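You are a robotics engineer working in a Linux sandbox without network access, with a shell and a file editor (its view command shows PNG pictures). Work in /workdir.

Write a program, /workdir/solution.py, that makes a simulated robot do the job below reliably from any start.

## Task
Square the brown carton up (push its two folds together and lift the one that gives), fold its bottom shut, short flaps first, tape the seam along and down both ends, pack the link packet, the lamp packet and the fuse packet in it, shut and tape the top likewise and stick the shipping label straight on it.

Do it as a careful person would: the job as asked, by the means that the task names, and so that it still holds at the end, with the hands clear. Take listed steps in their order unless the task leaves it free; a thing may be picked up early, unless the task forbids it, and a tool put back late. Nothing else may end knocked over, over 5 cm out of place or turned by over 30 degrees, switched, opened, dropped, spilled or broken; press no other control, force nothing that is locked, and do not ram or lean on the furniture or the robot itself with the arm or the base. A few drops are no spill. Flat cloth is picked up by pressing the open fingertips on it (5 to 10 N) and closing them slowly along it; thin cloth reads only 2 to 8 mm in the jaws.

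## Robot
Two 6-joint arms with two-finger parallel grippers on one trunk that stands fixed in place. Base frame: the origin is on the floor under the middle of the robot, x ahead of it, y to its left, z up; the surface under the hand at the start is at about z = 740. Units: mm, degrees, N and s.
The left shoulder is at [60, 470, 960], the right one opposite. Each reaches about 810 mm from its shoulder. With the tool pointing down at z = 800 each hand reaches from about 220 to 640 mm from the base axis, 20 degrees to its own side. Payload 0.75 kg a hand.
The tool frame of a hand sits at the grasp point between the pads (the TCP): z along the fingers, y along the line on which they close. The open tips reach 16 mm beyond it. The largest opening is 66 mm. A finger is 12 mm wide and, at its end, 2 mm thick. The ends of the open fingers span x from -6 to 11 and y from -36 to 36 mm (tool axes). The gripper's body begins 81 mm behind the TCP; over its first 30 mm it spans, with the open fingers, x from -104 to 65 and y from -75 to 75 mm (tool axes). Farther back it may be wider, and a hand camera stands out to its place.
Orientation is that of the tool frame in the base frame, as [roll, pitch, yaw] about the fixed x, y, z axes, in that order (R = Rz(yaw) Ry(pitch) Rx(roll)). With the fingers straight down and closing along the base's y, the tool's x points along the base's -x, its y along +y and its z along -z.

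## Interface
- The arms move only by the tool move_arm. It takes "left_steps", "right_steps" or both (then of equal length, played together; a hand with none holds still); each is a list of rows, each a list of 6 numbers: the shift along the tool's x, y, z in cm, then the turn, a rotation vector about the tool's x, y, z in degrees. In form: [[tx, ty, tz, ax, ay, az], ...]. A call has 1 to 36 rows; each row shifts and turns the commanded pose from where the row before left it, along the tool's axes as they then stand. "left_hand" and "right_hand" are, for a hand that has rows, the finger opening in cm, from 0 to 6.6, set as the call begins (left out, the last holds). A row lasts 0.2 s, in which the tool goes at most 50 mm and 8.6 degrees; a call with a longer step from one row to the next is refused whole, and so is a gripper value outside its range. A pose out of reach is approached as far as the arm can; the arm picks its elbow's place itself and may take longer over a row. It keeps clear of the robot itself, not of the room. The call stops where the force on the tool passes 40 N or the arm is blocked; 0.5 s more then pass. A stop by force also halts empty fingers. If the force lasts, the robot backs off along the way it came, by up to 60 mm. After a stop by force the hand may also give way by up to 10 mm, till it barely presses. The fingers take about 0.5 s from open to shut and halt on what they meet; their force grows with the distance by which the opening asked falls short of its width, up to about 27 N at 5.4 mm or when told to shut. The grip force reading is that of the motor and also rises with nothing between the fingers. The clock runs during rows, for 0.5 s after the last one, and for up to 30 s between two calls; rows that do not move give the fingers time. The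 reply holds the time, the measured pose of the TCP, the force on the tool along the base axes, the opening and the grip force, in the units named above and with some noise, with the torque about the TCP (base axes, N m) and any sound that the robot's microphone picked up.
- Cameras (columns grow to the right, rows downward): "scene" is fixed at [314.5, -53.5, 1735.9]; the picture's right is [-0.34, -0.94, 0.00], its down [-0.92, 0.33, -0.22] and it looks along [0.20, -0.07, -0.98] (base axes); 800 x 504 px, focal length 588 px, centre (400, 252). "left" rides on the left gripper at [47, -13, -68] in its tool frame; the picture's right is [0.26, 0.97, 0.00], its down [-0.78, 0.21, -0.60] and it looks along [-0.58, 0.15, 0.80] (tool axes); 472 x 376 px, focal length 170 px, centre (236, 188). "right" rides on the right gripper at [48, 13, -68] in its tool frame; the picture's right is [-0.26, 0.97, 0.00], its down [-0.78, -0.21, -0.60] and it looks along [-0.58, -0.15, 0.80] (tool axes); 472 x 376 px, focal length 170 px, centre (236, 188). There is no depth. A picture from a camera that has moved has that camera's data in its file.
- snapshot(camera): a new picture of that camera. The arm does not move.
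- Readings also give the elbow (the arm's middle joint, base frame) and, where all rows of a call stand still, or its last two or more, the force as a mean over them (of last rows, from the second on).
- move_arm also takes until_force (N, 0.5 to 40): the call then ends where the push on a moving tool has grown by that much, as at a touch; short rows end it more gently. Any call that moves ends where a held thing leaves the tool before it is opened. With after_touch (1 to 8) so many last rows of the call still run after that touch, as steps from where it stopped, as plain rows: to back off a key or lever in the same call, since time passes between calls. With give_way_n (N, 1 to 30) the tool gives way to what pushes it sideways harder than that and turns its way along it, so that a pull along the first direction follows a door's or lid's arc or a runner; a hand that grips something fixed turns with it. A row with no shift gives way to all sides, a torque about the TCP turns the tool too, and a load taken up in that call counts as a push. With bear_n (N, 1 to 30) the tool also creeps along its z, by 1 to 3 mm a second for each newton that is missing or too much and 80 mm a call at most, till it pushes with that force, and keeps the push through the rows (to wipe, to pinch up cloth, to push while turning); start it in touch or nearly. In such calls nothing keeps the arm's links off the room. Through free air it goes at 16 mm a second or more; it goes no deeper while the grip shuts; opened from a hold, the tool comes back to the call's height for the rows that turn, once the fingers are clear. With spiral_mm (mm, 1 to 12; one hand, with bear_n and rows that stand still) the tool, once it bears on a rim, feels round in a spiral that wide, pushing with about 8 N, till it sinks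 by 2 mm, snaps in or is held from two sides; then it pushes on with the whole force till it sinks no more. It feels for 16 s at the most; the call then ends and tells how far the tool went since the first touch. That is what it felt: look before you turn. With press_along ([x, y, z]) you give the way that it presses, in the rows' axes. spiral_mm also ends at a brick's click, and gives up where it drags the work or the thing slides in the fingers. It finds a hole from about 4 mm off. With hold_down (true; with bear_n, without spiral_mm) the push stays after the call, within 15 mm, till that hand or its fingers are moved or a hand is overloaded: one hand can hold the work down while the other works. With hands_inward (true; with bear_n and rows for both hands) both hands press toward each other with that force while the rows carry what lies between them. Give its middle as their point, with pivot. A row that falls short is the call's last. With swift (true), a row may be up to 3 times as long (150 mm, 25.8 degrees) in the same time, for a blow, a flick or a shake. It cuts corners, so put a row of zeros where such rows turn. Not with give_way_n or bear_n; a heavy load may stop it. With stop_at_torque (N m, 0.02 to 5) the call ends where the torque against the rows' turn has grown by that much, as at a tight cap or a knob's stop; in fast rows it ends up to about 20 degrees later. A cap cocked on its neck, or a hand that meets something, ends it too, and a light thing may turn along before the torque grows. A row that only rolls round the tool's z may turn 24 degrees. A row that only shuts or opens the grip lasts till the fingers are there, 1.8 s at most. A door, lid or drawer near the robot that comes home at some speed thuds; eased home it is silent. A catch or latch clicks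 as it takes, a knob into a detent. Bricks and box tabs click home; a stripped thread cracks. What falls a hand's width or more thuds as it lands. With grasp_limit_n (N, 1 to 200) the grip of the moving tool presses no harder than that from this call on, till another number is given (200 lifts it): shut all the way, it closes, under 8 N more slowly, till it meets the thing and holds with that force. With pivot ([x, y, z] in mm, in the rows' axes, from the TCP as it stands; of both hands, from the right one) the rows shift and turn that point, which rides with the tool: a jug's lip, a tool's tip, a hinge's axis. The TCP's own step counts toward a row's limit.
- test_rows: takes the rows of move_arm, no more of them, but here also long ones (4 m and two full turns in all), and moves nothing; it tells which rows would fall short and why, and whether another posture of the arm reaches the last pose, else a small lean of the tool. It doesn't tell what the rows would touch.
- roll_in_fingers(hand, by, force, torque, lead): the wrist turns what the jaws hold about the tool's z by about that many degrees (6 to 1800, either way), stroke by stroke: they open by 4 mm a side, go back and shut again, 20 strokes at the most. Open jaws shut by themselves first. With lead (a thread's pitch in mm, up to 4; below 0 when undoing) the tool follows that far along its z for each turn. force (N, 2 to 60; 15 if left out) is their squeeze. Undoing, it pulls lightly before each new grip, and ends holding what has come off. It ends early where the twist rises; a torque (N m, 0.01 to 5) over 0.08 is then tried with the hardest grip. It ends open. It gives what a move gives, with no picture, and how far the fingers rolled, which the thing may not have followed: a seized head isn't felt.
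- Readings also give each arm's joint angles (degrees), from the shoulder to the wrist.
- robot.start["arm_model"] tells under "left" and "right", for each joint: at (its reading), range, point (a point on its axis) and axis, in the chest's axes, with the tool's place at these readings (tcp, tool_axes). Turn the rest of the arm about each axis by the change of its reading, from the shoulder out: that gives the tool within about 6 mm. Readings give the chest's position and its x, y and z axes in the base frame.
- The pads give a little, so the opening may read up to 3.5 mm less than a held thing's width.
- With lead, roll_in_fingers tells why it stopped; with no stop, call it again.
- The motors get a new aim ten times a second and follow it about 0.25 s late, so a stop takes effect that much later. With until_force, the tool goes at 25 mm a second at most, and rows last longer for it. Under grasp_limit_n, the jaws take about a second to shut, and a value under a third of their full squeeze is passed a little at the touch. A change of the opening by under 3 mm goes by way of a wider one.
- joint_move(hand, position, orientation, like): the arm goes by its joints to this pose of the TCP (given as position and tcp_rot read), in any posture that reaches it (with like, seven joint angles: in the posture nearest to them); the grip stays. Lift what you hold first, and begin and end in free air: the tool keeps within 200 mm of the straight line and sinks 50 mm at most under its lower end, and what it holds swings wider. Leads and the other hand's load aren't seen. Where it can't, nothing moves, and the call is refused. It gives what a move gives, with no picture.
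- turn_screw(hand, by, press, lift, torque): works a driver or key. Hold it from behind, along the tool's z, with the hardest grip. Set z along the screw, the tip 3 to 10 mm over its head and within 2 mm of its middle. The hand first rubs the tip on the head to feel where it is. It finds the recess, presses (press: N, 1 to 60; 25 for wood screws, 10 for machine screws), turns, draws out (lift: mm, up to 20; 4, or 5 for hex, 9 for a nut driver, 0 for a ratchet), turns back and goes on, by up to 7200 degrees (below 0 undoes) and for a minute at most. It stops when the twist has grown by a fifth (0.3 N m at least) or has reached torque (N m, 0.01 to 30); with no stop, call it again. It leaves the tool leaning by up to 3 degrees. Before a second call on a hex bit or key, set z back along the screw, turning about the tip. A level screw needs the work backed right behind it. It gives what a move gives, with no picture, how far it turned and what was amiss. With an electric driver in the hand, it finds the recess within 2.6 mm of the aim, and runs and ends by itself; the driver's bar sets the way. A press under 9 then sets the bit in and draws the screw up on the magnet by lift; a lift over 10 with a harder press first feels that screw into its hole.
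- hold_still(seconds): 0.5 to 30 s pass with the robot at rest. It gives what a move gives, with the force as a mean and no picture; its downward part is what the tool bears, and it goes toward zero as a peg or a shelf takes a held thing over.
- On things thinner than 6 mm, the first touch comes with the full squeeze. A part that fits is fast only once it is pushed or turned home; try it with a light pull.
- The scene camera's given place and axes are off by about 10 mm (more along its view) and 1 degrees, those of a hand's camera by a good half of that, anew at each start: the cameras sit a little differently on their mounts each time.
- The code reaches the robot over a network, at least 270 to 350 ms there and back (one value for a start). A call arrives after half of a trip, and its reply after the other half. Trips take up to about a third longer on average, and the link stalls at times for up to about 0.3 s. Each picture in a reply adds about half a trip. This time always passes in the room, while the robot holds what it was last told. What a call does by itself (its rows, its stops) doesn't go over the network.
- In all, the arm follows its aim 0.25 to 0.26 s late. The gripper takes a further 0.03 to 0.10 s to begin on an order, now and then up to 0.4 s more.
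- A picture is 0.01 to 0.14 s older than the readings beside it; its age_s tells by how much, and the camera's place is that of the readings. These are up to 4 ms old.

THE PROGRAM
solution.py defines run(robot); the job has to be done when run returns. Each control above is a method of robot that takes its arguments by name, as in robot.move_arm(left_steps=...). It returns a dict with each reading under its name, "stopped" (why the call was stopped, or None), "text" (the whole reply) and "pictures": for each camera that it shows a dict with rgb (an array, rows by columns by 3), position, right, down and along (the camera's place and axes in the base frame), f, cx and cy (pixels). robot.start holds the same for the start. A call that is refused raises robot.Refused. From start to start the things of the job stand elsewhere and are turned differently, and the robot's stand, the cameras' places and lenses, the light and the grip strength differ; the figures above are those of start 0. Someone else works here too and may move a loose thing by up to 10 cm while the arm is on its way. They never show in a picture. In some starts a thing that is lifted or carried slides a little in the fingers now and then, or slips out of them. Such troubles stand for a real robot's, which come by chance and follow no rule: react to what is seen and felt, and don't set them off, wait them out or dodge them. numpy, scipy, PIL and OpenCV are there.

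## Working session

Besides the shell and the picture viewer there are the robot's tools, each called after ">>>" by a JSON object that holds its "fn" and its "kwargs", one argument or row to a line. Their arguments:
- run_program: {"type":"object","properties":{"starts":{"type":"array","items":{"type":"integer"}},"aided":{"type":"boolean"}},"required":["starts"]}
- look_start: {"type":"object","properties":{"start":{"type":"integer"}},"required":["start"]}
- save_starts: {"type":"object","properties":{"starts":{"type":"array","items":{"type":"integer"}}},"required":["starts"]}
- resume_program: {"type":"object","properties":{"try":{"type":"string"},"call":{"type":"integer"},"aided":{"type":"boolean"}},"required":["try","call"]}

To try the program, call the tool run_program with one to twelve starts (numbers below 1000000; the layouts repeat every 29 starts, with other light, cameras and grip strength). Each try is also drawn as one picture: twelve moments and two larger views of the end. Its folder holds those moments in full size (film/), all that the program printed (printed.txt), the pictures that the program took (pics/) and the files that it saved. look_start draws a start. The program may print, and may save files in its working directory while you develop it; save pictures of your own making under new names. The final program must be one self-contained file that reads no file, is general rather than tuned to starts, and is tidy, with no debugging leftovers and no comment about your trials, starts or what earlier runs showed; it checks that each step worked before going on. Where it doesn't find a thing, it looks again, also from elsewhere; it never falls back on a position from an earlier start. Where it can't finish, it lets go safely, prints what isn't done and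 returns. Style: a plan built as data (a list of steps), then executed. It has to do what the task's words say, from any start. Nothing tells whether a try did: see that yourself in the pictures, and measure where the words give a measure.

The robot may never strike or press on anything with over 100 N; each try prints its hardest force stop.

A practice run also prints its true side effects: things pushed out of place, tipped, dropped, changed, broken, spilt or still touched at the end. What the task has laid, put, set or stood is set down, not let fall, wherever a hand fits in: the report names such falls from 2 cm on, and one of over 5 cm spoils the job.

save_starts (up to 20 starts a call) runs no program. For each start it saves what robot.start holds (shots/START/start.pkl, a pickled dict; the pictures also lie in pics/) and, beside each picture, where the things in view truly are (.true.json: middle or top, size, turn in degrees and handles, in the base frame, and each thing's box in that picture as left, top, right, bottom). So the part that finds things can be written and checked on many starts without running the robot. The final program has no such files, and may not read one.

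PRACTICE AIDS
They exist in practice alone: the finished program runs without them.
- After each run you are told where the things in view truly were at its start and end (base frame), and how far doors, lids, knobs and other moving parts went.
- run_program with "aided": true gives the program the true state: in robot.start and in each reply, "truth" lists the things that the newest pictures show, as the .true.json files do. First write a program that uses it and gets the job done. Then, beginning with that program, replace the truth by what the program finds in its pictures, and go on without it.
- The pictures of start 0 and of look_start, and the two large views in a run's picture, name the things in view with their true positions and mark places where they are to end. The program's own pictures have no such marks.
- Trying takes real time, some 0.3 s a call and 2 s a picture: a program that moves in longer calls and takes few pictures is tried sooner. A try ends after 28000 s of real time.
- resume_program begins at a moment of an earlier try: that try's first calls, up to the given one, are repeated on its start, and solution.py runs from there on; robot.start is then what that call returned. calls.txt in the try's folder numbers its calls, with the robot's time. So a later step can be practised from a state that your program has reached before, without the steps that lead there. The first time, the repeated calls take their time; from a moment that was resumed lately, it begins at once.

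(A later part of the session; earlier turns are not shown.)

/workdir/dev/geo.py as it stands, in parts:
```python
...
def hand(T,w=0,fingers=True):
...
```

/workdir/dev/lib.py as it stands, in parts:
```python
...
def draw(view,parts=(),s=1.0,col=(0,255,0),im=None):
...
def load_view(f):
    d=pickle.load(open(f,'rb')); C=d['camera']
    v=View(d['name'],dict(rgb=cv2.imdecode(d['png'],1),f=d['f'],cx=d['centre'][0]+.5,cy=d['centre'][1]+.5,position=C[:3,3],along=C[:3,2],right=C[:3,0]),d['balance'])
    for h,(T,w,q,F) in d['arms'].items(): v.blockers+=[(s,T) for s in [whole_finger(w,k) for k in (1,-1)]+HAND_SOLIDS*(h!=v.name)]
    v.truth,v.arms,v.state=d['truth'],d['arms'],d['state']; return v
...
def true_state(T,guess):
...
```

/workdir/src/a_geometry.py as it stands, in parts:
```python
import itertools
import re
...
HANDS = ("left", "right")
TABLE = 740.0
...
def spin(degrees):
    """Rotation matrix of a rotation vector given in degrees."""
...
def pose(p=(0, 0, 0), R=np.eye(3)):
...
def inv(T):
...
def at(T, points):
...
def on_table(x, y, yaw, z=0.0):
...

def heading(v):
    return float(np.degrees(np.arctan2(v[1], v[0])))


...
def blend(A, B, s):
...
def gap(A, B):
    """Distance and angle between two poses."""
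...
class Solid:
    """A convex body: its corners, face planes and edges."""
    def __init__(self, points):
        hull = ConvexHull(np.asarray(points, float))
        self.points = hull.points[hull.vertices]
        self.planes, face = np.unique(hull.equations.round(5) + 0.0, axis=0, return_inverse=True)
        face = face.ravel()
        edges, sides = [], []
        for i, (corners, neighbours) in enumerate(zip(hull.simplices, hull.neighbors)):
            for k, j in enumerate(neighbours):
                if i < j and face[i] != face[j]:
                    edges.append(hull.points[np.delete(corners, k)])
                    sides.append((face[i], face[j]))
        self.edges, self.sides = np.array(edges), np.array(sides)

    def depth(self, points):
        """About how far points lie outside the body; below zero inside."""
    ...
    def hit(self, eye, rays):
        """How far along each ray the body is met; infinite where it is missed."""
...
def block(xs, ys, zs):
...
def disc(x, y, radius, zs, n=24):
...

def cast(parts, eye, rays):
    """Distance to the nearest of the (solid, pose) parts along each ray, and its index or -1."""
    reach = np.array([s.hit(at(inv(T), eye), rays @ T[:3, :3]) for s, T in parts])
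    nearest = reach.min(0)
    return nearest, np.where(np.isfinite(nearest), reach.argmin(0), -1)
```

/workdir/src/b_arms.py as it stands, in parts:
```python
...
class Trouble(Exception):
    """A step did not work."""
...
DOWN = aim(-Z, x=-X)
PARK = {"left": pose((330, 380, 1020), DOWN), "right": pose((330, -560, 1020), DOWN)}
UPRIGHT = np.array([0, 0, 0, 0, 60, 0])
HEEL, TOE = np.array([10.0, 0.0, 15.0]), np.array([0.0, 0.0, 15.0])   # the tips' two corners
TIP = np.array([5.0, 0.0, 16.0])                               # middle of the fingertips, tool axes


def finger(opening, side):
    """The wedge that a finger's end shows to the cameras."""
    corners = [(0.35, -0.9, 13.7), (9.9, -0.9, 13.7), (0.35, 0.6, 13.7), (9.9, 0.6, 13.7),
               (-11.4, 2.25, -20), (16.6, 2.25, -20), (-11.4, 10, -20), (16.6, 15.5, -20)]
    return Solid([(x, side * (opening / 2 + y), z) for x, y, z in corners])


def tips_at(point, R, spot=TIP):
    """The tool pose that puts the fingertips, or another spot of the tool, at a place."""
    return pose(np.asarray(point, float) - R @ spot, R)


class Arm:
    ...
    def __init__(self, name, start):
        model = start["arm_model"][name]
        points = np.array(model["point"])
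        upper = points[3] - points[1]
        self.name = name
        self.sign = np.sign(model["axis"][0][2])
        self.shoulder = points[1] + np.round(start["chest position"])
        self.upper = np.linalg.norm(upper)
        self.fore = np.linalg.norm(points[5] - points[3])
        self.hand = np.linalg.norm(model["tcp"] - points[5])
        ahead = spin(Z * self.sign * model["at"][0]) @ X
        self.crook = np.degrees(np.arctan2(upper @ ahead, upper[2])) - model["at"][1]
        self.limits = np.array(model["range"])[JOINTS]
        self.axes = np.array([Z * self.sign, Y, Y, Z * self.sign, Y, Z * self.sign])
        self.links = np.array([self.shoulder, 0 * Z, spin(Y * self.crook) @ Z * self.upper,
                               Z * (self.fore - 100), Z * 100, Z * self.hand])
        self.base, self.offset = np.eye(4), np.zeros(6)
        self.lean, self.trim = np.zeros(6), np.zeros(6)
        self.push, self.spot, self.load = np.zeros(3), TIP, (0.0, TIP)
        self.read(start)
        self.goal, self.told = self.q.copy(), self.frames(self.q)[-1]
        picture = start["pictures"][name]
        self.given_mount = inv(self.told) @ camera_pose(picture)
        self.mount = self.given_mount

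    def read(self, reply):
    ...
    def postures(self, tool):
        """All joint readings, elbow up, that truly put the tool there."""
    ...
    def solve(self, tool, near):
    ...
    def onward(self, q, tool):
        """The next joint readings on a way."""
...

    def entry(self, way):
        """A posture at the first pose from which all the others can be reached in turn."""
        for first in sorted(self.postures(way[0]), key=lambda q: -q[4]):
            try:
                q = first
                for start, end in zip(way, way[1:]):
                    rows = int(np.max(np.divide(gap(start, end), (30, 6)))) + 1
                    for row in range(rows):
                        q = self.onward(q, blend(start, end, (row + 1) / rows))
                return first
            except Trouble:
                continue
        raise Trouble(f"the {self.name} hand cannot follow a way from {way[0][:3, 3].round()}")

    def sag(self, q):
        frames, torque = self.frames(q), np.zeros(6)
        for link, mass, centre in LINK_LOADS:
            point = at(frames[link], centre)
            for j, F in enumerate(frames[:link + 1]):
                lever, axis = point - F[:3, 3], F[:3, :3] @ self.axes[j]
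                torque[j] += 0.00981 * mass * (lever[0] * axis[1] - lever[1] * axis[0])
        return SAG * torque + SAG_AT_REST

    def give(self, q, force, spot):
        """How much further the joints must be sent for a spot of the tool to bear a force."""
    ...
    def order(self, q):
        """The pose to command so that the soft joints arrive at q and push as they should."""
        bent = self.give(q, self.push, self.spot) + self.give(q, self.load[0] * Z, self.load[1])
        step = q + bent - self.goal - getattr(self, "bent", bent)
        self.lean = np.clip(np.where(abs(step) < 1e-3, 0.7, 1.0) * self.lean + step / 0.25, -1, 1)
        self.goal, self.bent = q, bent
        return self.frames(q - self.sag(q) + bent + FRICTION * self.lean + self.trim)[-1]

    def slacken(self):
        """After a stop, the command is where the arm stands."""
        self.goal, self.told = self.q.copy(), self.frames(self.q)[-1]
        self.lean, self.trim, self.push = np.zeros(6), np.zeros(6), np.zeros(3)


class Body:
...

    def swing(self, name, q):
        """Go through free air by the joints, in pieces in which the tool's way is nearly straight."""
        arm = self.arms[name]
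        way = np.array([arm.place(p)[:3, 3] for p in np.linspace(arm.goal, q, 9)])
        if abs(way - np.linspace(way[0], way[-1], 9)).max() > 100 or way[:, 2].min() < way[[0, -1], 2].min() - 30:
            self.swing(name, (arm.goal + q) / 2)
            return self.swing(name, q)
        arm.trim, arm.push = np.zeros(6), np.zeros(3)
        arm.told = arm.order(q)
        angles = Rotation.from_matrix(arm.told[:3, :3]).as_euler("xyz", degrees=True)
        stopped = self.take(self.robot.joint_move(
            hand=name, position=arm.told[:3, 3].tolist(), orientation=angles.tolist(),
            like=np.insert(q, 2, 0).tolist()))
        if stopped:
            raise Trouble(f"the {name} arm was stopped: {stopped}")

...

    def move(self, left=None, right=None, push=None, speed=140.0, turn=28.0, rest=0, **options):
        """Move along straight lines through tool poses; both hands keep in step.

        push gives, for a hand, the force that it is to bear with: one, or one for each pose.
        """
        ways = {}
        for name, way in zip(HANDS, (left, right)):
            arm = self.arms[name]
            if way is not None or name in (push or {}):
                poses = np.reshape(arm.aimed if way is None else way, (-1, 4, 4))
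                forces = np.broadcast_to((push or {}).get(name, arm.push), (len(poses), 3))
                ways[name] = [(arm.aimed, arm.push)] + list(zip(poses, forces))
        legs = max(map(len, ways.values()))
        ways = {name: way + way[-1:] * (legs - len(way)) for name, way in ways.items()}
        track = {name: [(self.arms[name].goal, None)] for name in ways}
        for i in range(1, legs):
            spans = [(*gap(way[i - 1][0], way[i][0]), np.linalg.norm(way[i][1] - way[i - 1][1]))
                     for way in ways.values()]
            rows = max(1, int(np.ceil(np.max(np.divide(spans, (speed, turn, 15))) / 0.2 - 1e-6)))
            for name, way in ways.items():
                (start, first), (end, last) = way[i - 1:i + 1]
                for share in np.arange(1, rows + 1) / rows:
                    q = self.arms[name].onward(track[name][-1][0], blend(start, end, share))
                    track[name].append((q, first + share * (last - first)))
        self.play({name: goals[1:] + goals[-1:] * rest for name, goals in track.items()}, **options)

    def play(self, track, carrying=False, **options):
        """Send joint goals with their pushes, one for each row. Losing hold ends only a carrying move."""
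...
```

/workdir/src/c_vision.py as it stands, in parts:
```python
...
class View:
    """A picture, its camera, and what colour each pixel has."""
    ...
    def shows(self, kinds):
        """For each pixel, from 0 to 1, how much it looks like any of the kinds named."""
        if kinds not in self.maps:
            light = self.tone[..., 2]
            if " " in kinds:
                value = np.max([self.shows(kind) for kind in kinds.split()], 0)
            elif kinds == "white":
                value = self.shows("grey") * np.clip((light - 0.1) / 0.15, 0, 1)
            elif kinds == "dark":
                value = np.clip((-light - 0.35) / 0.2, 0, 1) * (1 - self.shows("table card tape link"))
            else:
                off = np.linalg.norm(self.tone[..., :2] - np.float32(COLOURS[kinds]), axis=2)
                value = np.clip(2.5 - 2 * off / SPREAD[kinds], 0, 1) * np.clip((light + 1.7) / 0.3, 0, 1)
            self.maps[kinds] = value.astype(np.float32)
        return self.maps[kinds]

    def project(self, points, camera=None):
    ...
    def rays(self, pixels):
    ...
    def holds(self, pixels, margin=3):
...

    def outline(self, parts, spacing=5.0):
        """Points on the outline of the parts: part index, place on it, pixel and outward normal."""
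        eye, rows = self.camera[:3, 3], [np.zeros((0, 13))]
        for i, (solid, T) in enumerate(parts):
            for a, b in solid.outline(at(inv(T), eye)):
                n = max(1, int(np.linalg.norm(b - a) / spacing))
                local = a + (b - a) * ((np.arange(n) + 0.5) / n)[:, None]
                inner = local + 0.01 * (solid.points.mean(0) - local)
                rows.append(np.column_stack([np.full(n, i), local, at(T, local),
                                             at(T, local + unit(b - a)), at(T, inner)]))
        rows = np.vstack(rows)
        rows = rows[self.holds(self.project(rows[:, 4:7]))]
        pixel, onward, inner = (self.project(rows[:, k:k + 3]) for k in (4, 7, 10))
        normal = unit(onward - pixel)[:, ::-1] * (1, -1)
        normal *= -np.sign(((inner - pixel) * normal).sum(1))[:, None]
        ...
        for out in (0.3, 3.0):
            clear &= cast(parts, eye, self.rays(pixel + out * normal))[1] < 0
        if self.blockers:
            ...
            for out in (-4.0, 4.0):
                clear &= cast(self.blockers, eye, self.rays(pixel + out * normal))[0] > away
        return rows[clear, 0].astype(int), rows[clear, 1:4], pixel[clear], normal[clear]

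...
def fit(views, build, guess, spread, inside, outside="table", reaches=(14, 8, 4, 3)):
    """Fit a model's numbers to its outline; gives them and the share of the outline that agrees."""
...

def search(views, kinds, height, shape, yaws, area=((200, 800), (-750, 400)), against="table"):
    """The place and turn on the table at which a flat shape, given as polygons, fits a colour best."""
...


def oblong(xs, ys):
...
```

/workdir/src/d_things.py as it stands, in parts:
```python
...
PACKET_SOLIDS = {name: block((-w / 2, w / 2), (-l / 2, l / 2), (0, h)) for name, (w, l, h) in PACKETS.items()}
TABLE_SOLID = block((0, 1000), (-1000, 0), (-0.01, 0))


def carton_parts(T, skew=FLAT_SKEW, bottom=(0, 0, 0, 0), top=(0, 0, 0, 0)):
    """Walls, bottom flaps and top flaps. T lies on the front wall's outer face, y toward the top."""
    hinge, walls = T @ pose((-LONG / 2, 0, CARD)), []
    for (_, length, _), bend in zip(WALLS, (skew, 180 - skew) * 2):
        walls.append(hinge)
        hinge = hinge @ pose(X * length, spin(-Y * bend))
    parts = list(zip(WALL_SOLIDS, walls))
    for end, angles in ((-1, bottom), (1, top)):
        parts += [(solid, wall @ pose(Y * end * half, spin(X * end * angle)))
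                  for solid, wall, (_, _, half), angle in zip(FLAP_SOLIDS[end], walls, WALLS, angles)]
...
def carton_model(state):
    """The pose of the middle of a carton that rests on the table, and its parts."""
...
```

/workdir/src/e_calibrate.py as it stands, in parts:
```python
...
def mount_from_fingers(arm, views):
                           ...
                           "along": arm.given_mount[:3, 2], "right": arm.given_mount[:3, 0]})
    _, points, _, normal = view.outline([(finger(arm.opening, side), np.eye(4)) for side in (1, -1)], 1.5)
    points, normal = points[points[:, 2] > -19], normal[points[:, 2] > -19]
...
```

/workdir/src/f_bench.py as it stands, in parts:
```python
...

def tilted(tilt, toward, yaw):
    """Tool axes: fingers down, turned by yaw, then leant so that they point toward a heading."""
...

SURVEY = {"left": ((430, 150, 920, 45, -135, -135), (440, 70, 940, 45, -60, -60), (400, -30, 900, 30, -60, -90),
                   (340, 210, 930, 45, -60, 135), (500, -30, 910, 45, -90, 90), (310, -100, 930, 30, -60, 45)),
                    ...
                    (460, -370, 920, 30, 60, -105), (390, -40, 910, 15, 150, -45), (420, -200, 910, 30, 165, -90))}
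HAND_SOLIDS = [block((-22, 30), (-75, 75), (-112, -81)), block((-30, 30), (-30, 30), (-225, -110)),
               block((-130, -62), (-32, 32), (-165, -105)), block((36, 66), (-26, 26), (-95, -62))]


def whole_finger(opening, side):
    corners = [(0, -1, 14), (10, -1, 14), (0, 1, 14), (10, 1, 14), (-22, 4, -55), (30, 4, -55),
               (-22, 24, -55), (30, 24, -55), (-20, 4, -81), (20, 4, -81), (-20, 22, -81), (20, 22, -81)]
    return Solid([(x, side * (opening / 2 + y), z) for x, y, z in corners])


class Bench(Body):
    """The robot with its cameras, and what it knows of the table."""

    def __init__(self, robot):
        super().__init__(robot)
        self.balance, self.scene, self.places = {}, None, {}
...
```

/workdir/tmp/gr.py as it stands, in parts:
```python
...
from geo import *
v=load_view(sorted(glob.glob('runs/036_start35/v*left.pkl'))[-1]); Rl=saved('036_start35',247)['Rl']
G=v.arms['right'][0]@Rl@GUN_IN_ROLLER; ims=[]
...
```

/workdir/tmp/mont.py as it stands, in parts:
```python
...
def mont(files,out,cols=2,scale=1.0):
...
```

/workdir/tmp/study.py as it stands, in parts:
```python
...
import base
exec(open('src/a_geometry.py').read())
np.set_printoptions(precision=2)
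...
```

```bash
cd /workdir; cp -r src dev/src_old; grep -h heard runs/038_start35/log.txt runs/039_start35/log.txt | head -8; python - <<'E'
s=open('src/a_geometry.py').read()
s=s.replace('''        self.edges, self.sides = np.array(edges), np.array(sides)
''','''        self.edges, self.sides = np.array(edges), np.array(sides)
        self.skin = np.vstack([np.linspace(a, b, int(np.linalg.norm(b - a) / 16) + 2) for a, b in edges])
''')
s=s.replace('''def cast(parts''','''def placed(solids, T):
    return [(solid, T) for solid in solids]


def skin(parts):
    return np.vstack([at(T, solid.skin) for solid, T in parts])


def clearance(parts, others):
    """About how far the edges of some (solid, pose) parts keep from the others."""
    points = skin(parts)
    return min((solid.depth(at(inv(T), points)).min() for solid, T in others), default=np.inf)


def cast(parts''')
s=s.replace('''    """Distance to the nearest of the (solid, pose) parts along each ray, and its index or -1."""
    reach = np.array([s.hit(at(inv(T), eye), rays @ T[:3, :3]) for s, T in parts])
    nearest = reach.min(0)
    return nearest, np.where(np.isfinite(nearest), reach.argmin(0), -1)
''','''    """Distance to the nearest of the parts along each ray; infinite where none is met."""
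    return np.min([solid.hit(at(inv(T), eye), rays @ T[:3, :3]) for solid, T in parts], 0)
''')
s=s.replace('''def heading(v):''','''def shifted(T, by):
    return pose(by) @ T


def heading(v):''')
open('src/a_geometry.py','w').write(s)
s=open('src/c_vision.py').read()
s=s.replace("clear &= cast(parts, eye, self.rays(pixel + out * normal))[1] < 0","clear &= np.isinf(cast(parts, eye, self.rays(pixel + out * normal)))")
s=s.replace("self.rays(pixel + out * normal))[0] > away","self.rays(pixel + out * normal)) > away")
s=s.replace('''    def outline(self, parts, spacing''','''    def cover(self, parts, scale=1):
        """The pixels that the parts cover, in a picture so many times smaller."""
        mask, back = np.zeros(self.size[::-1] // scale, np.uint8), inv(self.camera)
        for solid, T in parts:
            points = at(back @ T, solid.points)
            if points[:, 2].min() < 15:
                points = at(back @ T, solid.skin)
                points = points[points[:, 2] > 15]
            if len(points) > 2:
                pixels = (points[:, :2] / points[:, 2:] * self.f + self.centre + 0.5) / scale - 0.5
                cv2.fillConvexPoly(mask, cv2.convexHull(np.int32(pixels * 16)), 1, shift=4)
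        return mask

    def outline(self, parts, spacing''')
s=s.replace('''def search(views''','''def align(views, build, guess, spread, inside, outside):
    """Bring a model's numbers near their true values by what it covers in the pictures."""
    guess, spread = np.asarray(guess, float), np.asarray(spread, float)
    votes = []
    for view in views:
        vote = (view.shows(inside) - view.shows(outside)).clip(np.float32(view.cover(view.blockers)) - 1, 1)
        vote = cv2.resize(vote, view.size // 2, interpolation=cv2.INTER_AREA)
        votes.append(vote / (view.cover(build(guess), 2).sum() + 200))

    def score(x):
        parts = build(guess + x * spread)
        return sum(vote[view.cover(parts, 2) > 0].sum() for view, vote in zip(views, votes)) - 0.002 * abs(x).sum()

    x = np.zeros(len(guess))
    best = score(x)
    for step in (1.0, 1.0, 0.5, 0.5, 0.25, 0.25, 0.12):
        for move in np.eye(len(x))[spread > 0] * step:
            for way in (move, -move):
                while (tried := score(x + way)) > best:
                    x, best = x + way, tried
    return guess + x * spread


def search(views''')
open('src/c_vision.py','w').write(s)

s=open('src/b_arms.py').read()
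s=s.replace('''def finger(opening, side):
    """The wedge that a finger's end shows to the cameras."""''','''HAND_SOLIDS = [block((-22, 30), (-75, 75), (-112, -81)), block((-30, 30), (-30, 30), (-225, -110)),
               block((-130, -62), (-32, 32), (-165, -105)), block((36, 62), (-26, 26), (-95, -64))]
LINK_SOLIDS = {1: block((-30, 85), (-45, 45), (60, 330)), 2: block((-30, 30), (-45, 45), (-30, 200)),
               3: block((-35, 35), (-40, 40), (0, 120))}


@functools.cache
def fingers(opening):
    corners = [(0, -1, 15), (10, -1, 15), (0, 1, 15), (10, 1, 15), (-22, 4, -55), (26, 4, -55),
               (-22, 24, -55), (26, 28, -55), (-20, 4, -81), (20, 4, -81), (-20, 22, -81), (20, 22, -81)]
    return [Solid([(x, side * (opening / 2 + y), z) for x, y, z in corners]) for side in (1, -1)]


def finger_end(opening, side):
    """The wedge that a finger's end shows to the cameras."""''')
s=s.replace('''def tips_at(''','''def tilted(tilt, toward, yaw=None):
    """Tool axes: fingers down, turned by yaw, then leant so that they point toward a heading.

    Without a yaw, the camera ends up under the hand.
    """
    return spin(spin(Z * toward) @ -Y * tilt) @ spin(Z * (toward if yaw is None else yaw)) @ DOWN


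def tips_at(''')
s=s.replace('''        self.lean, self.trim = np.zeros(6), np.zeros(6)
        self.push, self.spot, self.load = np.zeros(3), TIP, (0.0, TIP)
''','''        self.lean, self.trim, self.bent = np.zeros((3, 6))
        self.push, self.spot, self.held = np.zeros(3), TIP, []
''')
old=s[s.index('    def entry(self'):s.index('    def sag(')]
s=s.replace(old,'''    def entry(self, way):
        """The handiest posture at the first pose from which the others can be reached in turn, or None."""
        if not all(self.postures(tool) for tool in way):
            return None
        for first in sorted(self.postures(way[0]), key=lambda q: abs(q - self.goal).sum() + 3 * abs(q[3])):
            with contextlib.suppress(Trouble):
                q = first
                for start, end in zip(way, way[1:]):
                    rows = int(np.max(np.divide(gap(start, end), (30, 6)))) + 1
                    for row in range(rows):
                        q = self.onward(q, blend(start, end, (row + 1) / rows))
                return first
        return None

    def parts(self, q):
        """The solids of the fingers, the hand, the links and what is held."""
        frames = [self.base @ F for F in self.frames(q + self.offset)]
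        return (placed(fingers(round(self.opening)) + HAND_SOLIDS, frames[-1])
                + [(solid, frames[link]) for link, solid in LINK_SOLIDS.items()]
                + [(solid, frames[-1] @ T) for solid, T in self.held])

''')
s=s.replace('''        bent = self.give(q, self.push, self.spot) + self.give(q, self.load[0] * Z, self.load[1])
        step = q + bent - self.goal - getattr(self, "bent", bent)
''','''        bent = self.give(q, self.push, self.spot)
        step = q + bent - self.goal - self.bent
''')
s=s.replace('''        self.lean, self.trim, self.push = np.zeros(6), np.zeros(6), np.zeros(3)
''','''        self.lean, self.trim, self.bent = np.zeros((3, 6))
        self.push = np.zeros(3)
''')
old=s[s.index('    def swing(self'):s.index('    def move(self')]
s=s.replace(old,'''    def obstacles(self):
        """What the arms have to keep clear of, as (solid, pose) parts."""
        return placed(FURNITURE, np.eye(4))

    def routes(self, goals):
        """Ways by the joints to the goals, as rows: the straight one first, then higher and wider ones."""
        ends = {name: (self.arms[name].goal, q) for name, q in goals.items()}
        rise = np.array([0, -9, 0, 0, 0, 0])
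        steps = sorted(itertools.product(range(4), repeat=2), key=sum)
        for wide, (first, last) in itertools.product((False, True), steps):
            stops = []
            for name, (start, end) in ends.items():
                rest = self.arms[name].solve(PARK[name], UPRIGHT)[:3]
                stops.append([start, start + first * rise, *[np.r_[rest, q[3:]] for q in (start, end) if wide],
                              end + last * rise, end])
            stops = np.swapaxes(stops, 0, 1)
            rows = [np.linspace(a, b, int(np.ceil(np.linalg.norm((b - a) / STRIDE, axis=1).max())) + 1)[1:]
                    for a, b in zip(stops, stops[1:])]
            yield dict(zip(goals, np.swapaxes(np.vstack([stops[:1], *rows]), 0, 1)))

    def room(self, route, obstacles):
        """By how much a route keeps farther from everything than it has to."""
        kept = []
        for row in zip(*route.values()):
            parts = {name: arm.parts(dict(zip(route, row)).get(name, arm.goal)) for name, arm in self.arms.items()}
            kept.append([clearance(parts[name], obstacles + parts[OTHER[name]]) for name in route])
        kept = np.array(kept)
        away = 3 * np.arange(len(kept))[:, None] - 4
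        return (kept - np.minimum(np.minimum(kept[0] + away, kept[-1] + away[::-1]), 22)).min()

    def swing(self, goals, **options):
        """Go through free air by the joints, round what is in the way."""
        obstacles, best = self.obstacles(), (-np.inf, None)
        for route in self.routes(goals):
            best = max(best, (self.room(route, obstacles), route), key=lambda tried: tried[0])
            if best[0] >= 0:
                break
        if best[0] < -14:
            raise Trouble(f"there is no free way for the {' and '.join(goals)} hand")
        for name in goals:
            self.arms[name].trim = np.zeros(6)
        self.play({name: [(q, np.zeros(3)) for q in rows] for name, rows in best[1].items()}, **options)

    def park(self, *names):
        goals = {name: self.arms[name].solve(PARK[name], UPRIGHT) for name in names or HANDS}
        goals = {name: q for name, q in goals.items() if abs(q - self.arms[name].goal).max() > 1}
        if goals:
            self.swing(goals)

    def reach(self, left=None, right=None, **options):
        """Swing to the first of a hand's poses, in a posture in which it can go on through the others."""
        goals = {name: self.arms[name].entry(np.reshape(way, (-1, 4, 4)))
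                 for name, way in zip(HANDS, (left, right)) if way is not None}
        for name, q in goals.items():
            if q is None:
                raise Trouble(f"the {name} hand cannot reach all that it has to")
        self.swing(goals, **options)

''')
s=s.replace('''UPRIGHT = np.array([0, 0, 0, 0, 60, 0])
''','''UPRIGHT = np.array([0, 0, 0, 0, 60, 0])
STRIDE = np.array([4.5, 4.5, 6, 13, 11, 16])                   # degrees in a row through free air
OTHER = {"left": "right", "right": "left"}
''')
s=s.replace('''               3: block((-35, 35), (-40, 40), (0, 120))}
''','''               3: block((-35, 35), (-40, 40), (0, 120))}
# The table, the robot's own beam, and the back of the table, where the leaflet leans.
FURNITURE = [block((0, 1200), (-1200, 1200), (400, TABLE)), block((-200, 160), (-600, 600), (400, 860)),
             Solid([(x, y, z) for x, z in ((665, TABLE), (1200, TABLE), (790, 1080), (1200, 1080)) for y in (-560, 20)])]
''')
s=s.replace("tool axes\n\n\nHAND_SOLIDS","tool axes\nHAND_SOLIDS")
open('src/b_arms.py','w').write(s)
s=open('src/a_geometry.py').read()
s=s.replace("import itertools","import contextlib\nimport functools\nimport itertools")
open('src/a_geometry.py','w').write(s)
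s=open('src/e_calibrate.py').read()
open('src/e_calibrate.py','w').write(s.replace("(finger(arm.opening","(finger_end(arm.opening"))
s=open('src/f_bench.py').read()
s=s[:s.index('def tilted')]+s[s.index('SURVEY = '):s.index('HAND_SOLIDS = ')]+'\n\n'+s[s.index('class Bench'):]
open('src/f_bench.py','w').write(s)
s=open('dev/lib.py').read()
s=s.replace("v.blockers+=[(s,T) for s in [whole_finger(w,k) for k in (1,-1)]+HAND_SOLIDS*(h!=v.name)]","v.blockers+=placed(fingers(round(w))+HAND_SOLIDS*(h!=v.name),T)+[(s,F[k]) for k,s in LINK_SOLIDS.items() if h!=v.name]")
open('dev/lib.py','w').write(s)
E
python --version; ls runs/0{17,18,19,20,22,24,26,28,31,34,39,40}_start35/v*.pkl | sed 's/runs.//; s/_start35//; s/.pkl//; s/_scene/s/; s/_left/L/; s/_right/R/' | awk -F/ '{a[$1]=a[$1]" "$2} END{for(k in a) print k a[k]}' | sort
cat > tmp/t_carton.py <<'E'
import sys; sys.path.insert(0,'/workdir/dev')
from lib import *
rng=np.random.default_rng(0); ims=[]
fs=[f for r in ('017','018','028','031','039','040') for f in sorted(glob.glob(f'/workdir/runs/{r}_start35/v*_scene.pkl'))]
for f in fs[::2]:
    v=load_view(f); t=true_state(v.truth,v.state)
    if true_state.extra[1]>3 or abs(true_state.extra[0])>2: continue
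    sp=np.r_[12,12,4,0,10 if abs(t[3])<20 else 2,[15*(t[3]<-45)]*4,[5*(t[3]>45)]*4]; g=t+sp*rng.normal(size=13); g[3]=90*round(t[3]/90)
    t0=time.time(); B=lambda s:carton_model(s)[1]
    a=align([v],B,g,sp,'card tape','table grey'); t1=time.time(); s,sh=fit([v],B,a,sp,'card tape','table grey',(6,4,3))
    print(f[14:17],f[26:30],(a-t)[:3],(s-t)[:5],(s-t)[5:9].round(),t[5:9].round(),f'{sh:.2f} {t1-t0:.1f} {time.time()-t1:.1f}')
    im=draw(v,B(s),2); m=cv2.resize(v.cover(v.blockers),None,fx=2,fy=2); im[...,2]=np.where(m,im[...,2]//2+60,im[...,2]); c=np.int32(v.project(np.r_[t[:2],850])*2); ims.append(im[c[1]-170:c[1]+170,c[0]-190:c[0]+190])
mont(ims[::2][:12],'/workdir/tmp/o.png',4)
E
python tmp/t_carton.py
```

```text
  [201] heard: rip, rip, rip, rip, rip
  [218] heard: snap
  [201] heard: rip, rip, rip, rip, rip
  [205] heard: rip
  [206] heard: rip
  [207] heard: rip
  [221] heard: snap
Python 3.13.15
017 v073s v074L v080s v083s v084L v093s v095s v097s v100s
018 v108s v110s
019 v102s v106s v108s v110s v112s v114s v116s v120s v122s v124s
020 v102s v107s v109s v111s v113s v115s v117s
022 v102s v109s v111s v113s v115s v117s
024 v121s v124s
026 v134s v136s v138s
028 v102s v113s v115s v120s v122s v124s v125L v131s v133s v135s v137s v139s v144s
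031 v146s v157s v161s v165s v168R
034 v184s v187s v189s v198s v201s v203s v207s v214s v217R v218s v225L v226s
039 v217R v227s v228R v241s
040 v257s v260s v276s v280s v289L v291s v294s v302L v304s v307s v314L v316s v319s
017 v073 [ 0.1 -1.6  1.6] [-0.9 -0.8  0.   0.   0.3] [0. 0. 0. 0.] [ 0. -0.  0.  0.] 0.97 0.1 0.1
017 v083 [-2.6  0.   0.6] [-0.7 -0.6 -0.1  0.   0.3] [0. 0. 0. 0.] [ 1. -0.  0.  0.] 0.96 0.1 0.1
017 v100 [ 3.1 -2.1 -0.3] [-0.8 -1.4 -0.1 -0.  -0.2] [-1. -0.  1.  1.] [ 1. -0.  0.  0.] 0.70 0.1 0.1
018 v110 [ 2.9  2.9 -0.4] [-0.9 -0.3 -0.  -0.   0.6] [-1.  1.  1. 29.] [-2. 60. -1. 60.] 0.70 0.1 0.1
028 v120 [-12.1   1.9   4.8] [-1.9 -0.6  0.  -0.  -1.1] [ -1. -16.   0.  -7.] [ 1. 96.  0. 87.] 0.80 0.1 0.1
028 v124 [-0.1 -3.6  0.8] [-3.4 -2.9  0.5  1.6 -2.3] [ 1. 10. -4. -9.] [36. 98.  0. 86.] 0.72 0.1 0.1
028 v133 [0.6 0.  0.8] [-2.1 -1.1  0.1  0.7 -0.5] [ -1. -12.  -2.   5.] [38. 86. 42. 86.] 0.71 0.1 0.1
028 v137 [0.9 0.8 0.1] [-1.9  1.3  0.2  0.6  1.8] [ -1.  -9.  -5. -21.] [39. 90. 89. 90.] 0.77 0.1 0.1
028 v144 [-1.5 -3.4  1.1] [-1.8 -3.5  0.3  0.1 -2.8] [-2. -7.  2. -1.] [20. 90. 90. 90.] 0.72 0.1 0.1
031 v157 [-3.3 -1.9  1.1] [-1.7 -0.5  0.3 -0.2 -0.6] [  1. -20.  -2. -12.] [89. 90. 90. 90.] 0.94 0.1 0.1
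031 v165 [-5.1  3.2  1.4] [-1.8 -0.4  0.3  0.  -0.5] [ 16.  21.  17. -30.] [90. 90. 90. 90.] 0.99 0.1 0.1
039 v241 [-1.4 -2.2 -0.4] [-1.3 -0.9  0.1 -0.   0. ] [0. 0. 0. 0.] [90. 90. 90. 90.] 0.97 0.1 0.1
040 v260 [ 3.6 -1.3 -0.7] [-0.8 -0.4 -0.1  0.4  0.6] [0. 0. 0. 0.] [90. 90. 90. 90.] 0.97 0.1 0.1
040 v280 [-1.   0.8  0.2] [-1.1 -0.9 -0.1  0.1  0.5] [0. 0. 0. 0.] [90. 90. 90. 90.] 0.97 0.1 0.1
040 v294 [ 2.8 -2.4 -0.3] [-0.8 -0.4  0.   0.2 -0.3] [0. 0. 0. 0.] [90. 90. 90. 90.] 0.97 0.1 0.1
040 v307 [ 1.7  2.6 -0.3] [-0.8 -1.2 -0.   0.2  0.2] [0. 0. 0. 0.] [90. 90. 90. 90.] 0.94 0.1 0.1
040 v319 [0.3 4.5 0.5] [-0.9  0.4 -0.2  0.2 -0.7] [0. 0. 0. 0.] [90. 90. 90. 90.] 0.97 0.1 0.1
```

View /workdir/tmp/o.png

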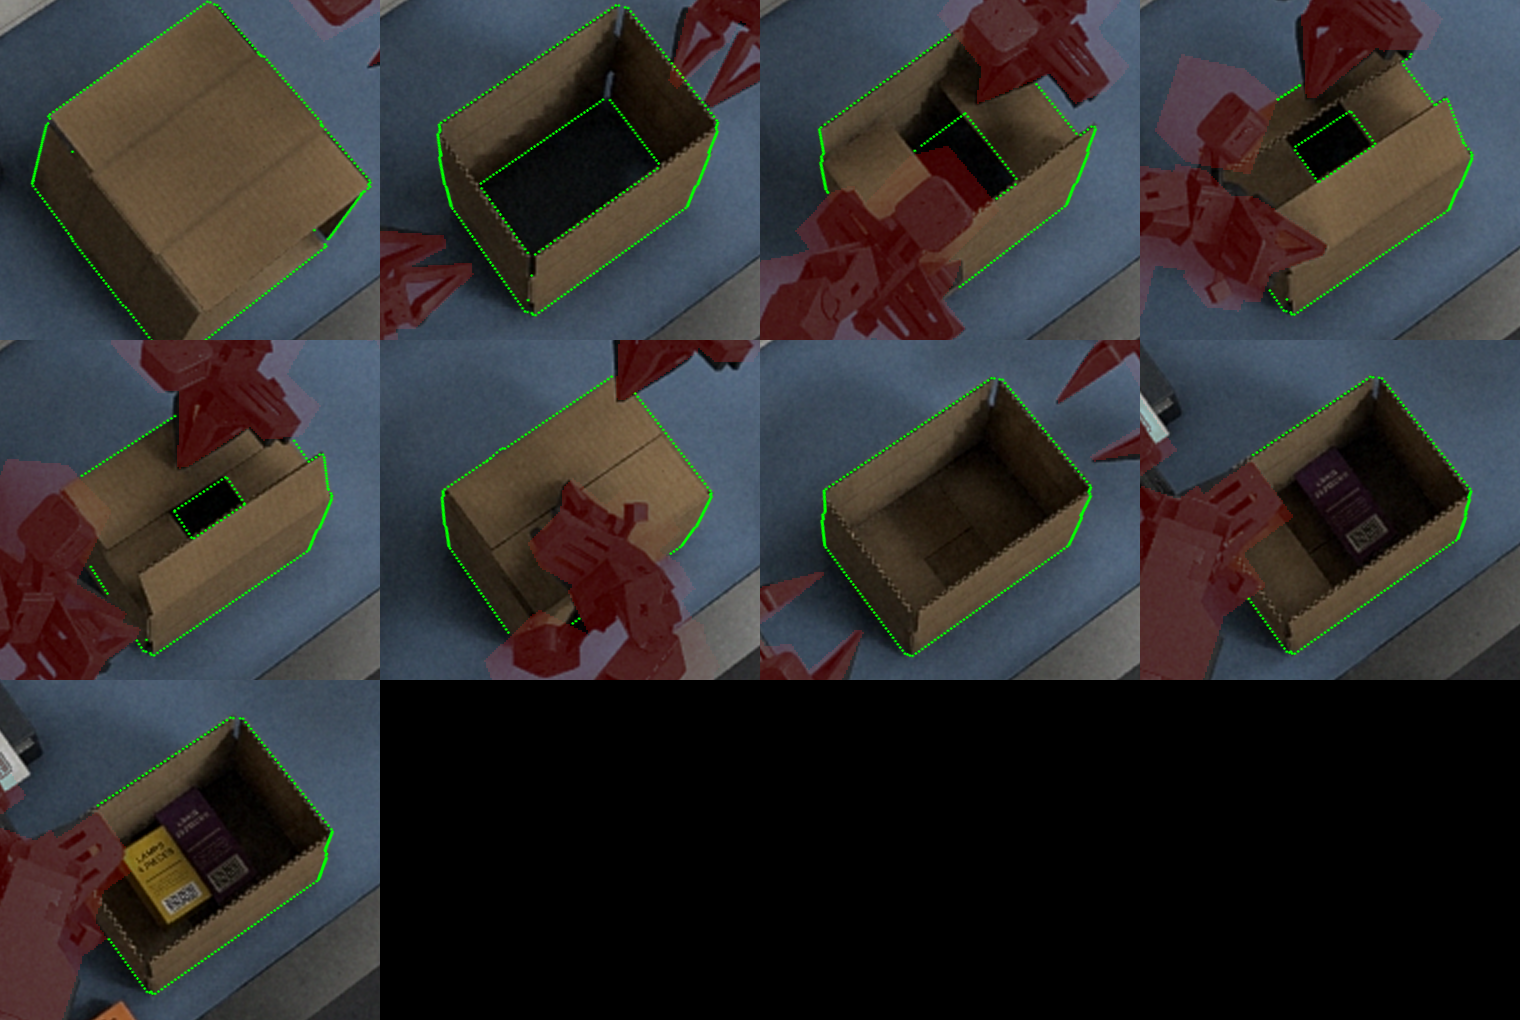

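```bash
cd /workdir; python - <<'E'
s=open('src/d_things.py').read()
s=s.replace('''TABLE_SOLID = block((0, 1000), (-1000, 0), (-0.01, 0))
''','''TABLE_SOLID = block((0, 1000), (-1000, 0), (-0.01, 0))
HOLLOW = block((-100, 100), (-44, 44), (-70, 70))
# The gun lies on its side plate: x toward its head, z up.
HANDLE, TAPE_ROLL = block((-153, -42), (-28, -6), (14, 44)), disc(43, 7, 52, (5, 53))
ROLLER = disc(144, -53, 11, (4, 54), 12)
PLATE = Solid([(x, y, z) for z in (0, 3)
               for x, y in ((-40, 21), (69, 20), (149, -51), (144, -59), (0, -40), (-40, -30))])
GUN = [HANDLE, TAPE_ROLL, ROLLER, PLATE]
# The label on its feeder: x along the label, away from the end that stands out.
FEEDER_TOP = 75.0
LABEL, FEEDER = block((-50, 50), (-30, 30), (-0.3, 0.3)), block((-28, 92), (-60, 60), (-FEEDER_TOP, -0.5))
''')
s=s.rstrip('\n')+'''


def find_gun(views):
    shape = [oblong((-153, -42), (-28, -6)), cv2.convexHull(np.float32(TAPE_ROLL.points[:, :2]))[:, 0]]
    place = search(views, "red tape", 48, shape, np.arange(-180, 180, 6), ((200, 800), (-780, -250)), "table card")[0]
    return fit(views, lambda p: placed(GUN[:2], on_table(*p)), place, (10, 10, 4), "red tape", "table", (8, 4, 3))


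def find_label(views):
    place = search(views, "white", FEEDER_TOP, [oblong((-50, 50), (-30, 30))], np.arange(-60, 61, 5),
                   ((380, 760), (-100, 260)), "table dark")[0]
    return fit(views, lambda p: [(LABEL, on_table(*p, FEEDER_TOP))], place, (10, 10, 4), "white", None, (8, 4, 3))


'''
open('src/d_things.py','w').write(s)
E
cat > tmp/t_find.py <<'E'
import sys; sys.path.insert(0,'/workdir/dev')
from lib import *
ims=[]
def one(v,T,tag):
    g,a=find_gun([v]); l,b=find_label([v]); e=lambda p,n,k:(p-np.r_[T[n]['centre'][:2],T[n]['yaw']+k]) if n in T else p.round()
    print(tag,e(g,'red tape gun',0),round(a,2),e(l,'shipping label',90),round(b,2))
    im=draw(v,placed(GUN,on_table(*g)),1.2); im=draw(v,[(LABEL,on_table(*l,75))],1.2,im=im); im=draw(v,[(FEEDER,on_table(*l,75))],1.2,im=im); im=cv2.copyMakeBorder(im,200,200,200,200,0)
    cs=[np.int32(v.project(np.r_[p[:2],790])*1.2)+200 for p in (g,l)]; ims.append(np.hstack([im[c[1]-125:c[1]+125,c[0]-75:c[0]+75] for c in cs]))
for s in range(19):
    T={}
    for f in glob.glob(f'shots/{s}/pics/*.true.json'): T.update({t['name']:t for t in json.load(open(f))['things']})
    one(View('scene',pickle.load(open(f'shots/{s}/start.pkl','rb'))['pictures']['scene']),T,s)
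v=load_view('runs/040_start35/v280_scene.pkl'); one(v,v.truth,'cal')
mont(ims,'/workdir/tmp/o.png',5)
E
python tmp/t_find.py
```

```text
0 [ 532. -541.   -7.] 0.52 [-3.7 -8.7  0.4] 1.0
1 [ 506. -430. -132.] 0.25 [ 114.2 -127.   -12.6] 0.64
2 [ -65.5  -57.9 -187.8] 0.05 [ 0.5 -1.  -0.6] 1.0
3 [ 604. -557.   14.] 0.55 [25.3 -8.2  0.3] 1.0
4 [ 531. -566.   10.] 0.55 [-8.8 -3.1 -0.7] 1.0
5 [-145.9  -73.4 -146.1] 0.02 [ 180.8 -240.4    2.6] 0.58
6 [ 513. -516.  120.] 0.14 [ 122.  -139.3  -13.6] 0.58
7 [ 480. -523.    3.] 0.44 [ -6.5 -22.1  -1.3] 0.97
8 [ 520. -580.    9.] 0.52 [17.  -1.5 -0.5] 0.82
9 [-13.8 -15.5   0.1] 0.46 [-10.3 -16.1  -0.2] 0.86
10 [-9.   0.6  0.4] 0.55 [-7.2 -3.7 -0.1] 1.0
11 [-13.   12.4   2.2] 0.31 [-8.8  0.4 -0.6] 1.0
12 [-22.1 -29.8   2.7] 0.28 [-16.7 -23.9  -0.2] 1.0
13 [ 435. -545.   -6.] 0.68 [17.2  5.1  1.6] 1.0
14 [4.4 5.  0.6] 0.49 [-2.5 11.9  0.6] 1.0
15 [-14.4   9.4   4.6] 0.0 [ 4.7 -2.1 -0.2] 0.88
16 [ 490. -514.  -13.] 0.12 [  64.5 -140.    -3.8] 0.64
17 [-47. -41. 116.] 0.0 [-9.6 14.  -0.1] 1.0
18 [ 545. -478.   -5.] 0.54 [-31.8  10.2  -0.6] 1.0
cal [-5.1 -0.9 -0.3] 0.58 [-0.5 -1.3 -0.2] 1.0
```

View /workdir/tmp/o.png

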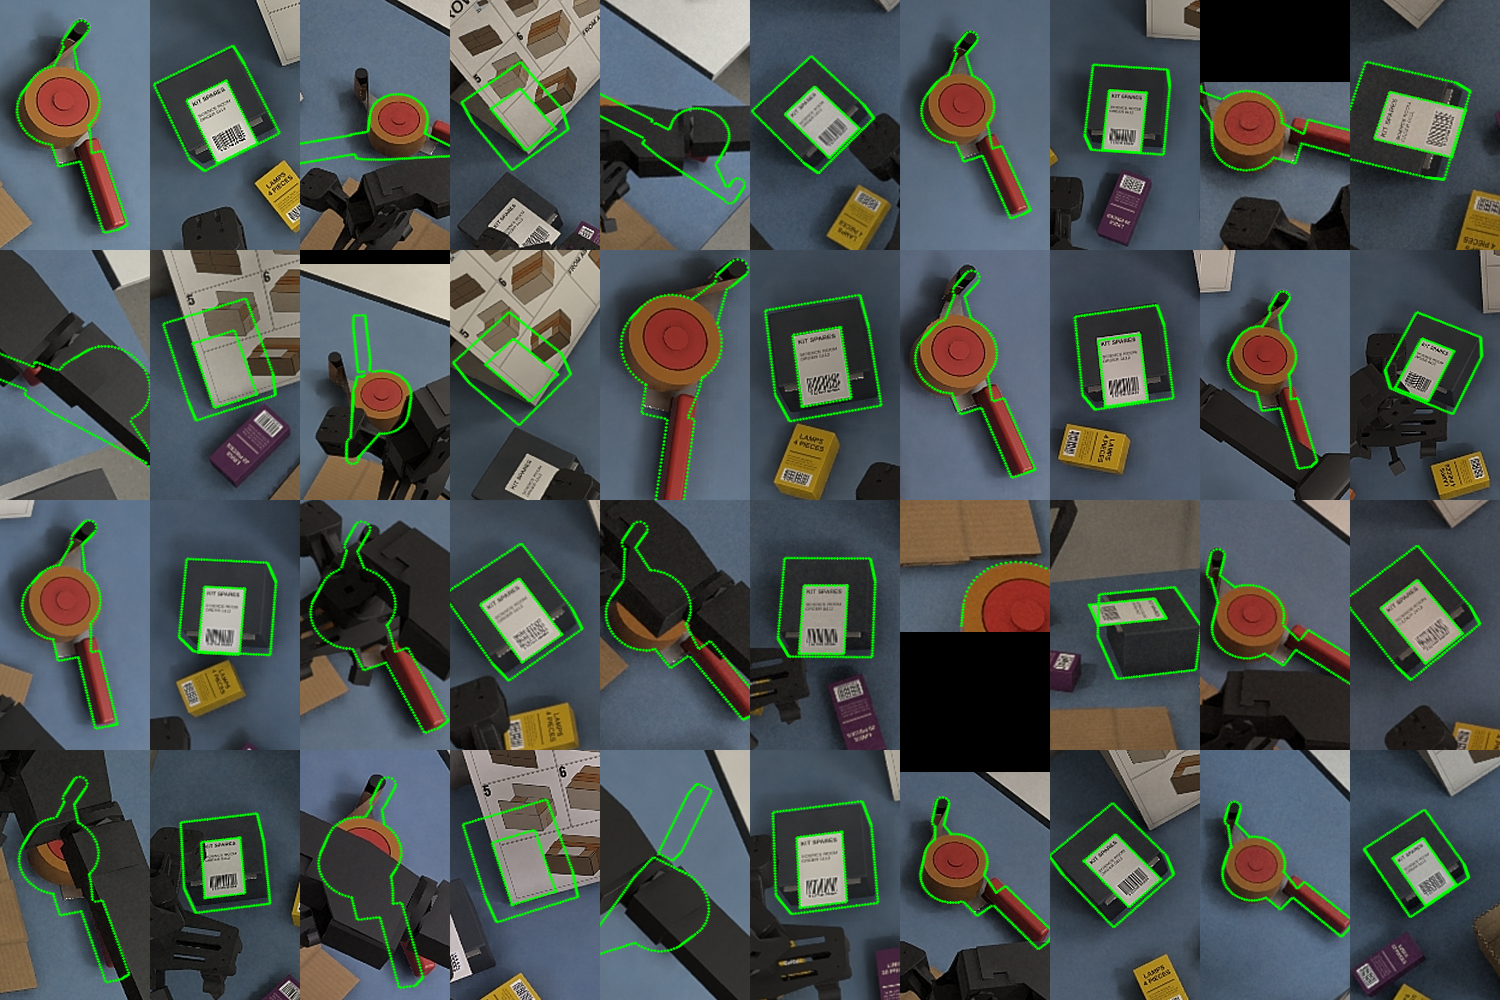

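```bash
cd /workdir; python - <<'E'
s=open('src/c_vision.py').read()
s=s.replace('''np.clip((-light - 0.35) / 0.2, 0, 1) * (1 - self.shows("table card tape link"))''','''np.clip((-light - 0.35) / 0.2, 0, 1) * (1 - self.shows("card tape link"))''')
open('src/c_vision.py','w').write(s)
s=open('src/d_things.py').read()
open('src/d_things.py','w').write(s.replace('"table dark")[0]','"dark")[0]'))
E
python tmp/t_find.py | awk -F']' '{printf "%s;", $3}'; echo; python - <<'E'
import sys; sys.path.insert(0,'/workdir/dev')
from lib import *
for s in range(19):
    v=View('scene',pickle.load(open(f'shots/{s}/start.pkl','rb'))['pictures']['scene'])
    pts=[(300,-300,980),(450,-300,980),(300,-100,980),(450,-100,980),(280,280,780),(500,280,780),(350,-550,780)]
    print(s,v.camera[:3,3].round(),round(v.f),v.holds(v.project(np.array(pts,float)))*1,end=' | ' if s%2==0 else '\n')
print(sorted(f[14:] for f in glob.glob('/workdir/runs/*/v*_right.pkl')))
V=[load_view(f'runs/{f}.pkl') for f in ('031_start35/v168_right','039_start35/v228_right','040_start35/v280_scene','017_start35/v073_scene')]
Ts=[on_table(*v.truth['red tape gun']['centre'][:2],v.truth['red tape gun']['yaw']) if 'red tape gun' in v.truth else None for v in V]; Ts[2]=Ts[1]; Ts[3]=Ts[0]
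def B(p,T): return placed([disc(p[0],p[1],p[2],p[3:5]),block(p[5:7],p[7:9],p[9:11])],T)
p=np.array([40,7,53,5,53,-153,-42,-28,-6,14,44.])
sc=lambda p:sum((2*v.shows('red tape')-1)[(v.cover(B(p,T))>0)&(v.cover(v.blockers)==0)].sum() for v,T in zip(V,Ts))
best=sc(p)
for st_ in (2,2,1,1,1,.5,.5):
  for e in np.vstack([np.eye(11),-np.eye(11)]):
    while (t:=sc(p+st_*e))>best: p=p+st_*e; best=t
print(p)
E
```

```text
 1.0; 0.62; 1.0; 1.0; 1.0; 0.58; 0.59; 0.97; 0.82; 0.86; 1.0; 1.0; 1.0; 1.0; 1.0; 0.88; 0.64; 1.0; 1.0; 1.0;
0 [ 314.  -54. 1736.] 588 [1 1 1 1 1 1 1] | 1 [  92.  288. 2046.] 692 [1 1 1 1 1 1 1]
2 [ 169.  134. 1778.] 548 [1 1 1 1 1 1 1] | 3 [ 192.  -51. 2050.] 692 [1 1 1 1 1 1 1]
4 [ 320.   52. 1734.] 610 [1 1 1 1 0 0 1] | 5 [ 223.  -62. 1744.] 620 [1 1 1 1 1 1 1]
6 [ 225.  231. 1732.] 544 [1 1 1 1 0 1 1] | 7 [ 224. -297. 1721.] 692 [1 1 1 1 1 1 1]
8 [ 274. -110. 1775.] 591 [1 1 1 1 1 1 1] | 9 [ -52.  -38. 2064.] 692 [1 1 1 1 1 1 1]
10 [ 265. -136. 1788.] 575 [1 1 1 1 1 1 1] | 11 [ 218.  -43. 1692.] 612 [1 1 1 1 0 1 1]
12 [  85.  -95. 1779.] 637 [1 1 1 1 1 1 1] | 13 [ 304. -874. 1340.] 604 [1 1 1 1 1 1 0]
14 [ 228.   60. 1747.] 616 [1 1 1 1 0 1 1] | 15 [  85. -210. 1702.] 569 [1 1 1 1 1 1 1]
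16 [ 125.  -24. 1692.] 621 [1 1 1 1 1 1 1] | 17 [ 142. -103. 1715.] 623 [1 1 1 1 1 1 1]
18 [ 154.  258. 1870.] 660 [1 1 1 1 1 1 1] | ['021_start35/v115_right.pkl', '027_start35/v133_right.pkl', '027_start35/v136_right.pkl', '027_start35/v139_right.pkl', '027_start35/v142_right.pkl', '029_start35/v163_right.pkl', '029_start35/v168_right.pkl', '029_start35/v170_right.pkl', '030_start35/v166_right.pkl', '030_start35/v171_right.pkl', '030_start35/v173_right.pkl', '030_start35/v178_right.pkl', '030_start35/v182_right.pkl', '030_start35/v185_right.pkl', '030_start35/v190_right.pkl', '031_start35/v168_right.pkl', '032_start35/v170_right.pkl', '033_start35/v169_right.pkl', '033_start35/v174_right.pkl', '033_start35/v176_right.pkl', '033_start35/v203_right.pkl', '034_start35/v217_right.pkl', '038_start35/v232_right.pkl', '039_start35/v217_right.pkl', '039_start35/v228_right.pkl', '041_start35/v018_right.pkl', '041_start35/v026_right.pkl', '041_start35/v029_right.pkl', '041_start35/v031_right.pkl', '041_start35/v033_right.pkl', '044_start35/v042_right.pkl', '044_start35/v045_right.pkl', '044_start35/v047_right.pkl', '044_start35/v052_right.pkl', '044_start35/v054_right.pkl', '044_start35/v056_right.pkl']Traceback (most recent call last):
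  File "<stdin>", line 13, in <module>
  File "<stdin>", line 12, in <lambda>
  File "<stdin>", line 12, in <genexpr>
  File "/workdir/src/c_vision.py", line 69, in cover
    points = at(back @ T, solid.points)
                ~~~~~^~~
ValueError: matmul: Input operand 1 does not have enough dimensions (has 0, gufunc core with signature (n?,k),(k,m?)->(n?,m?) requires 1)
```

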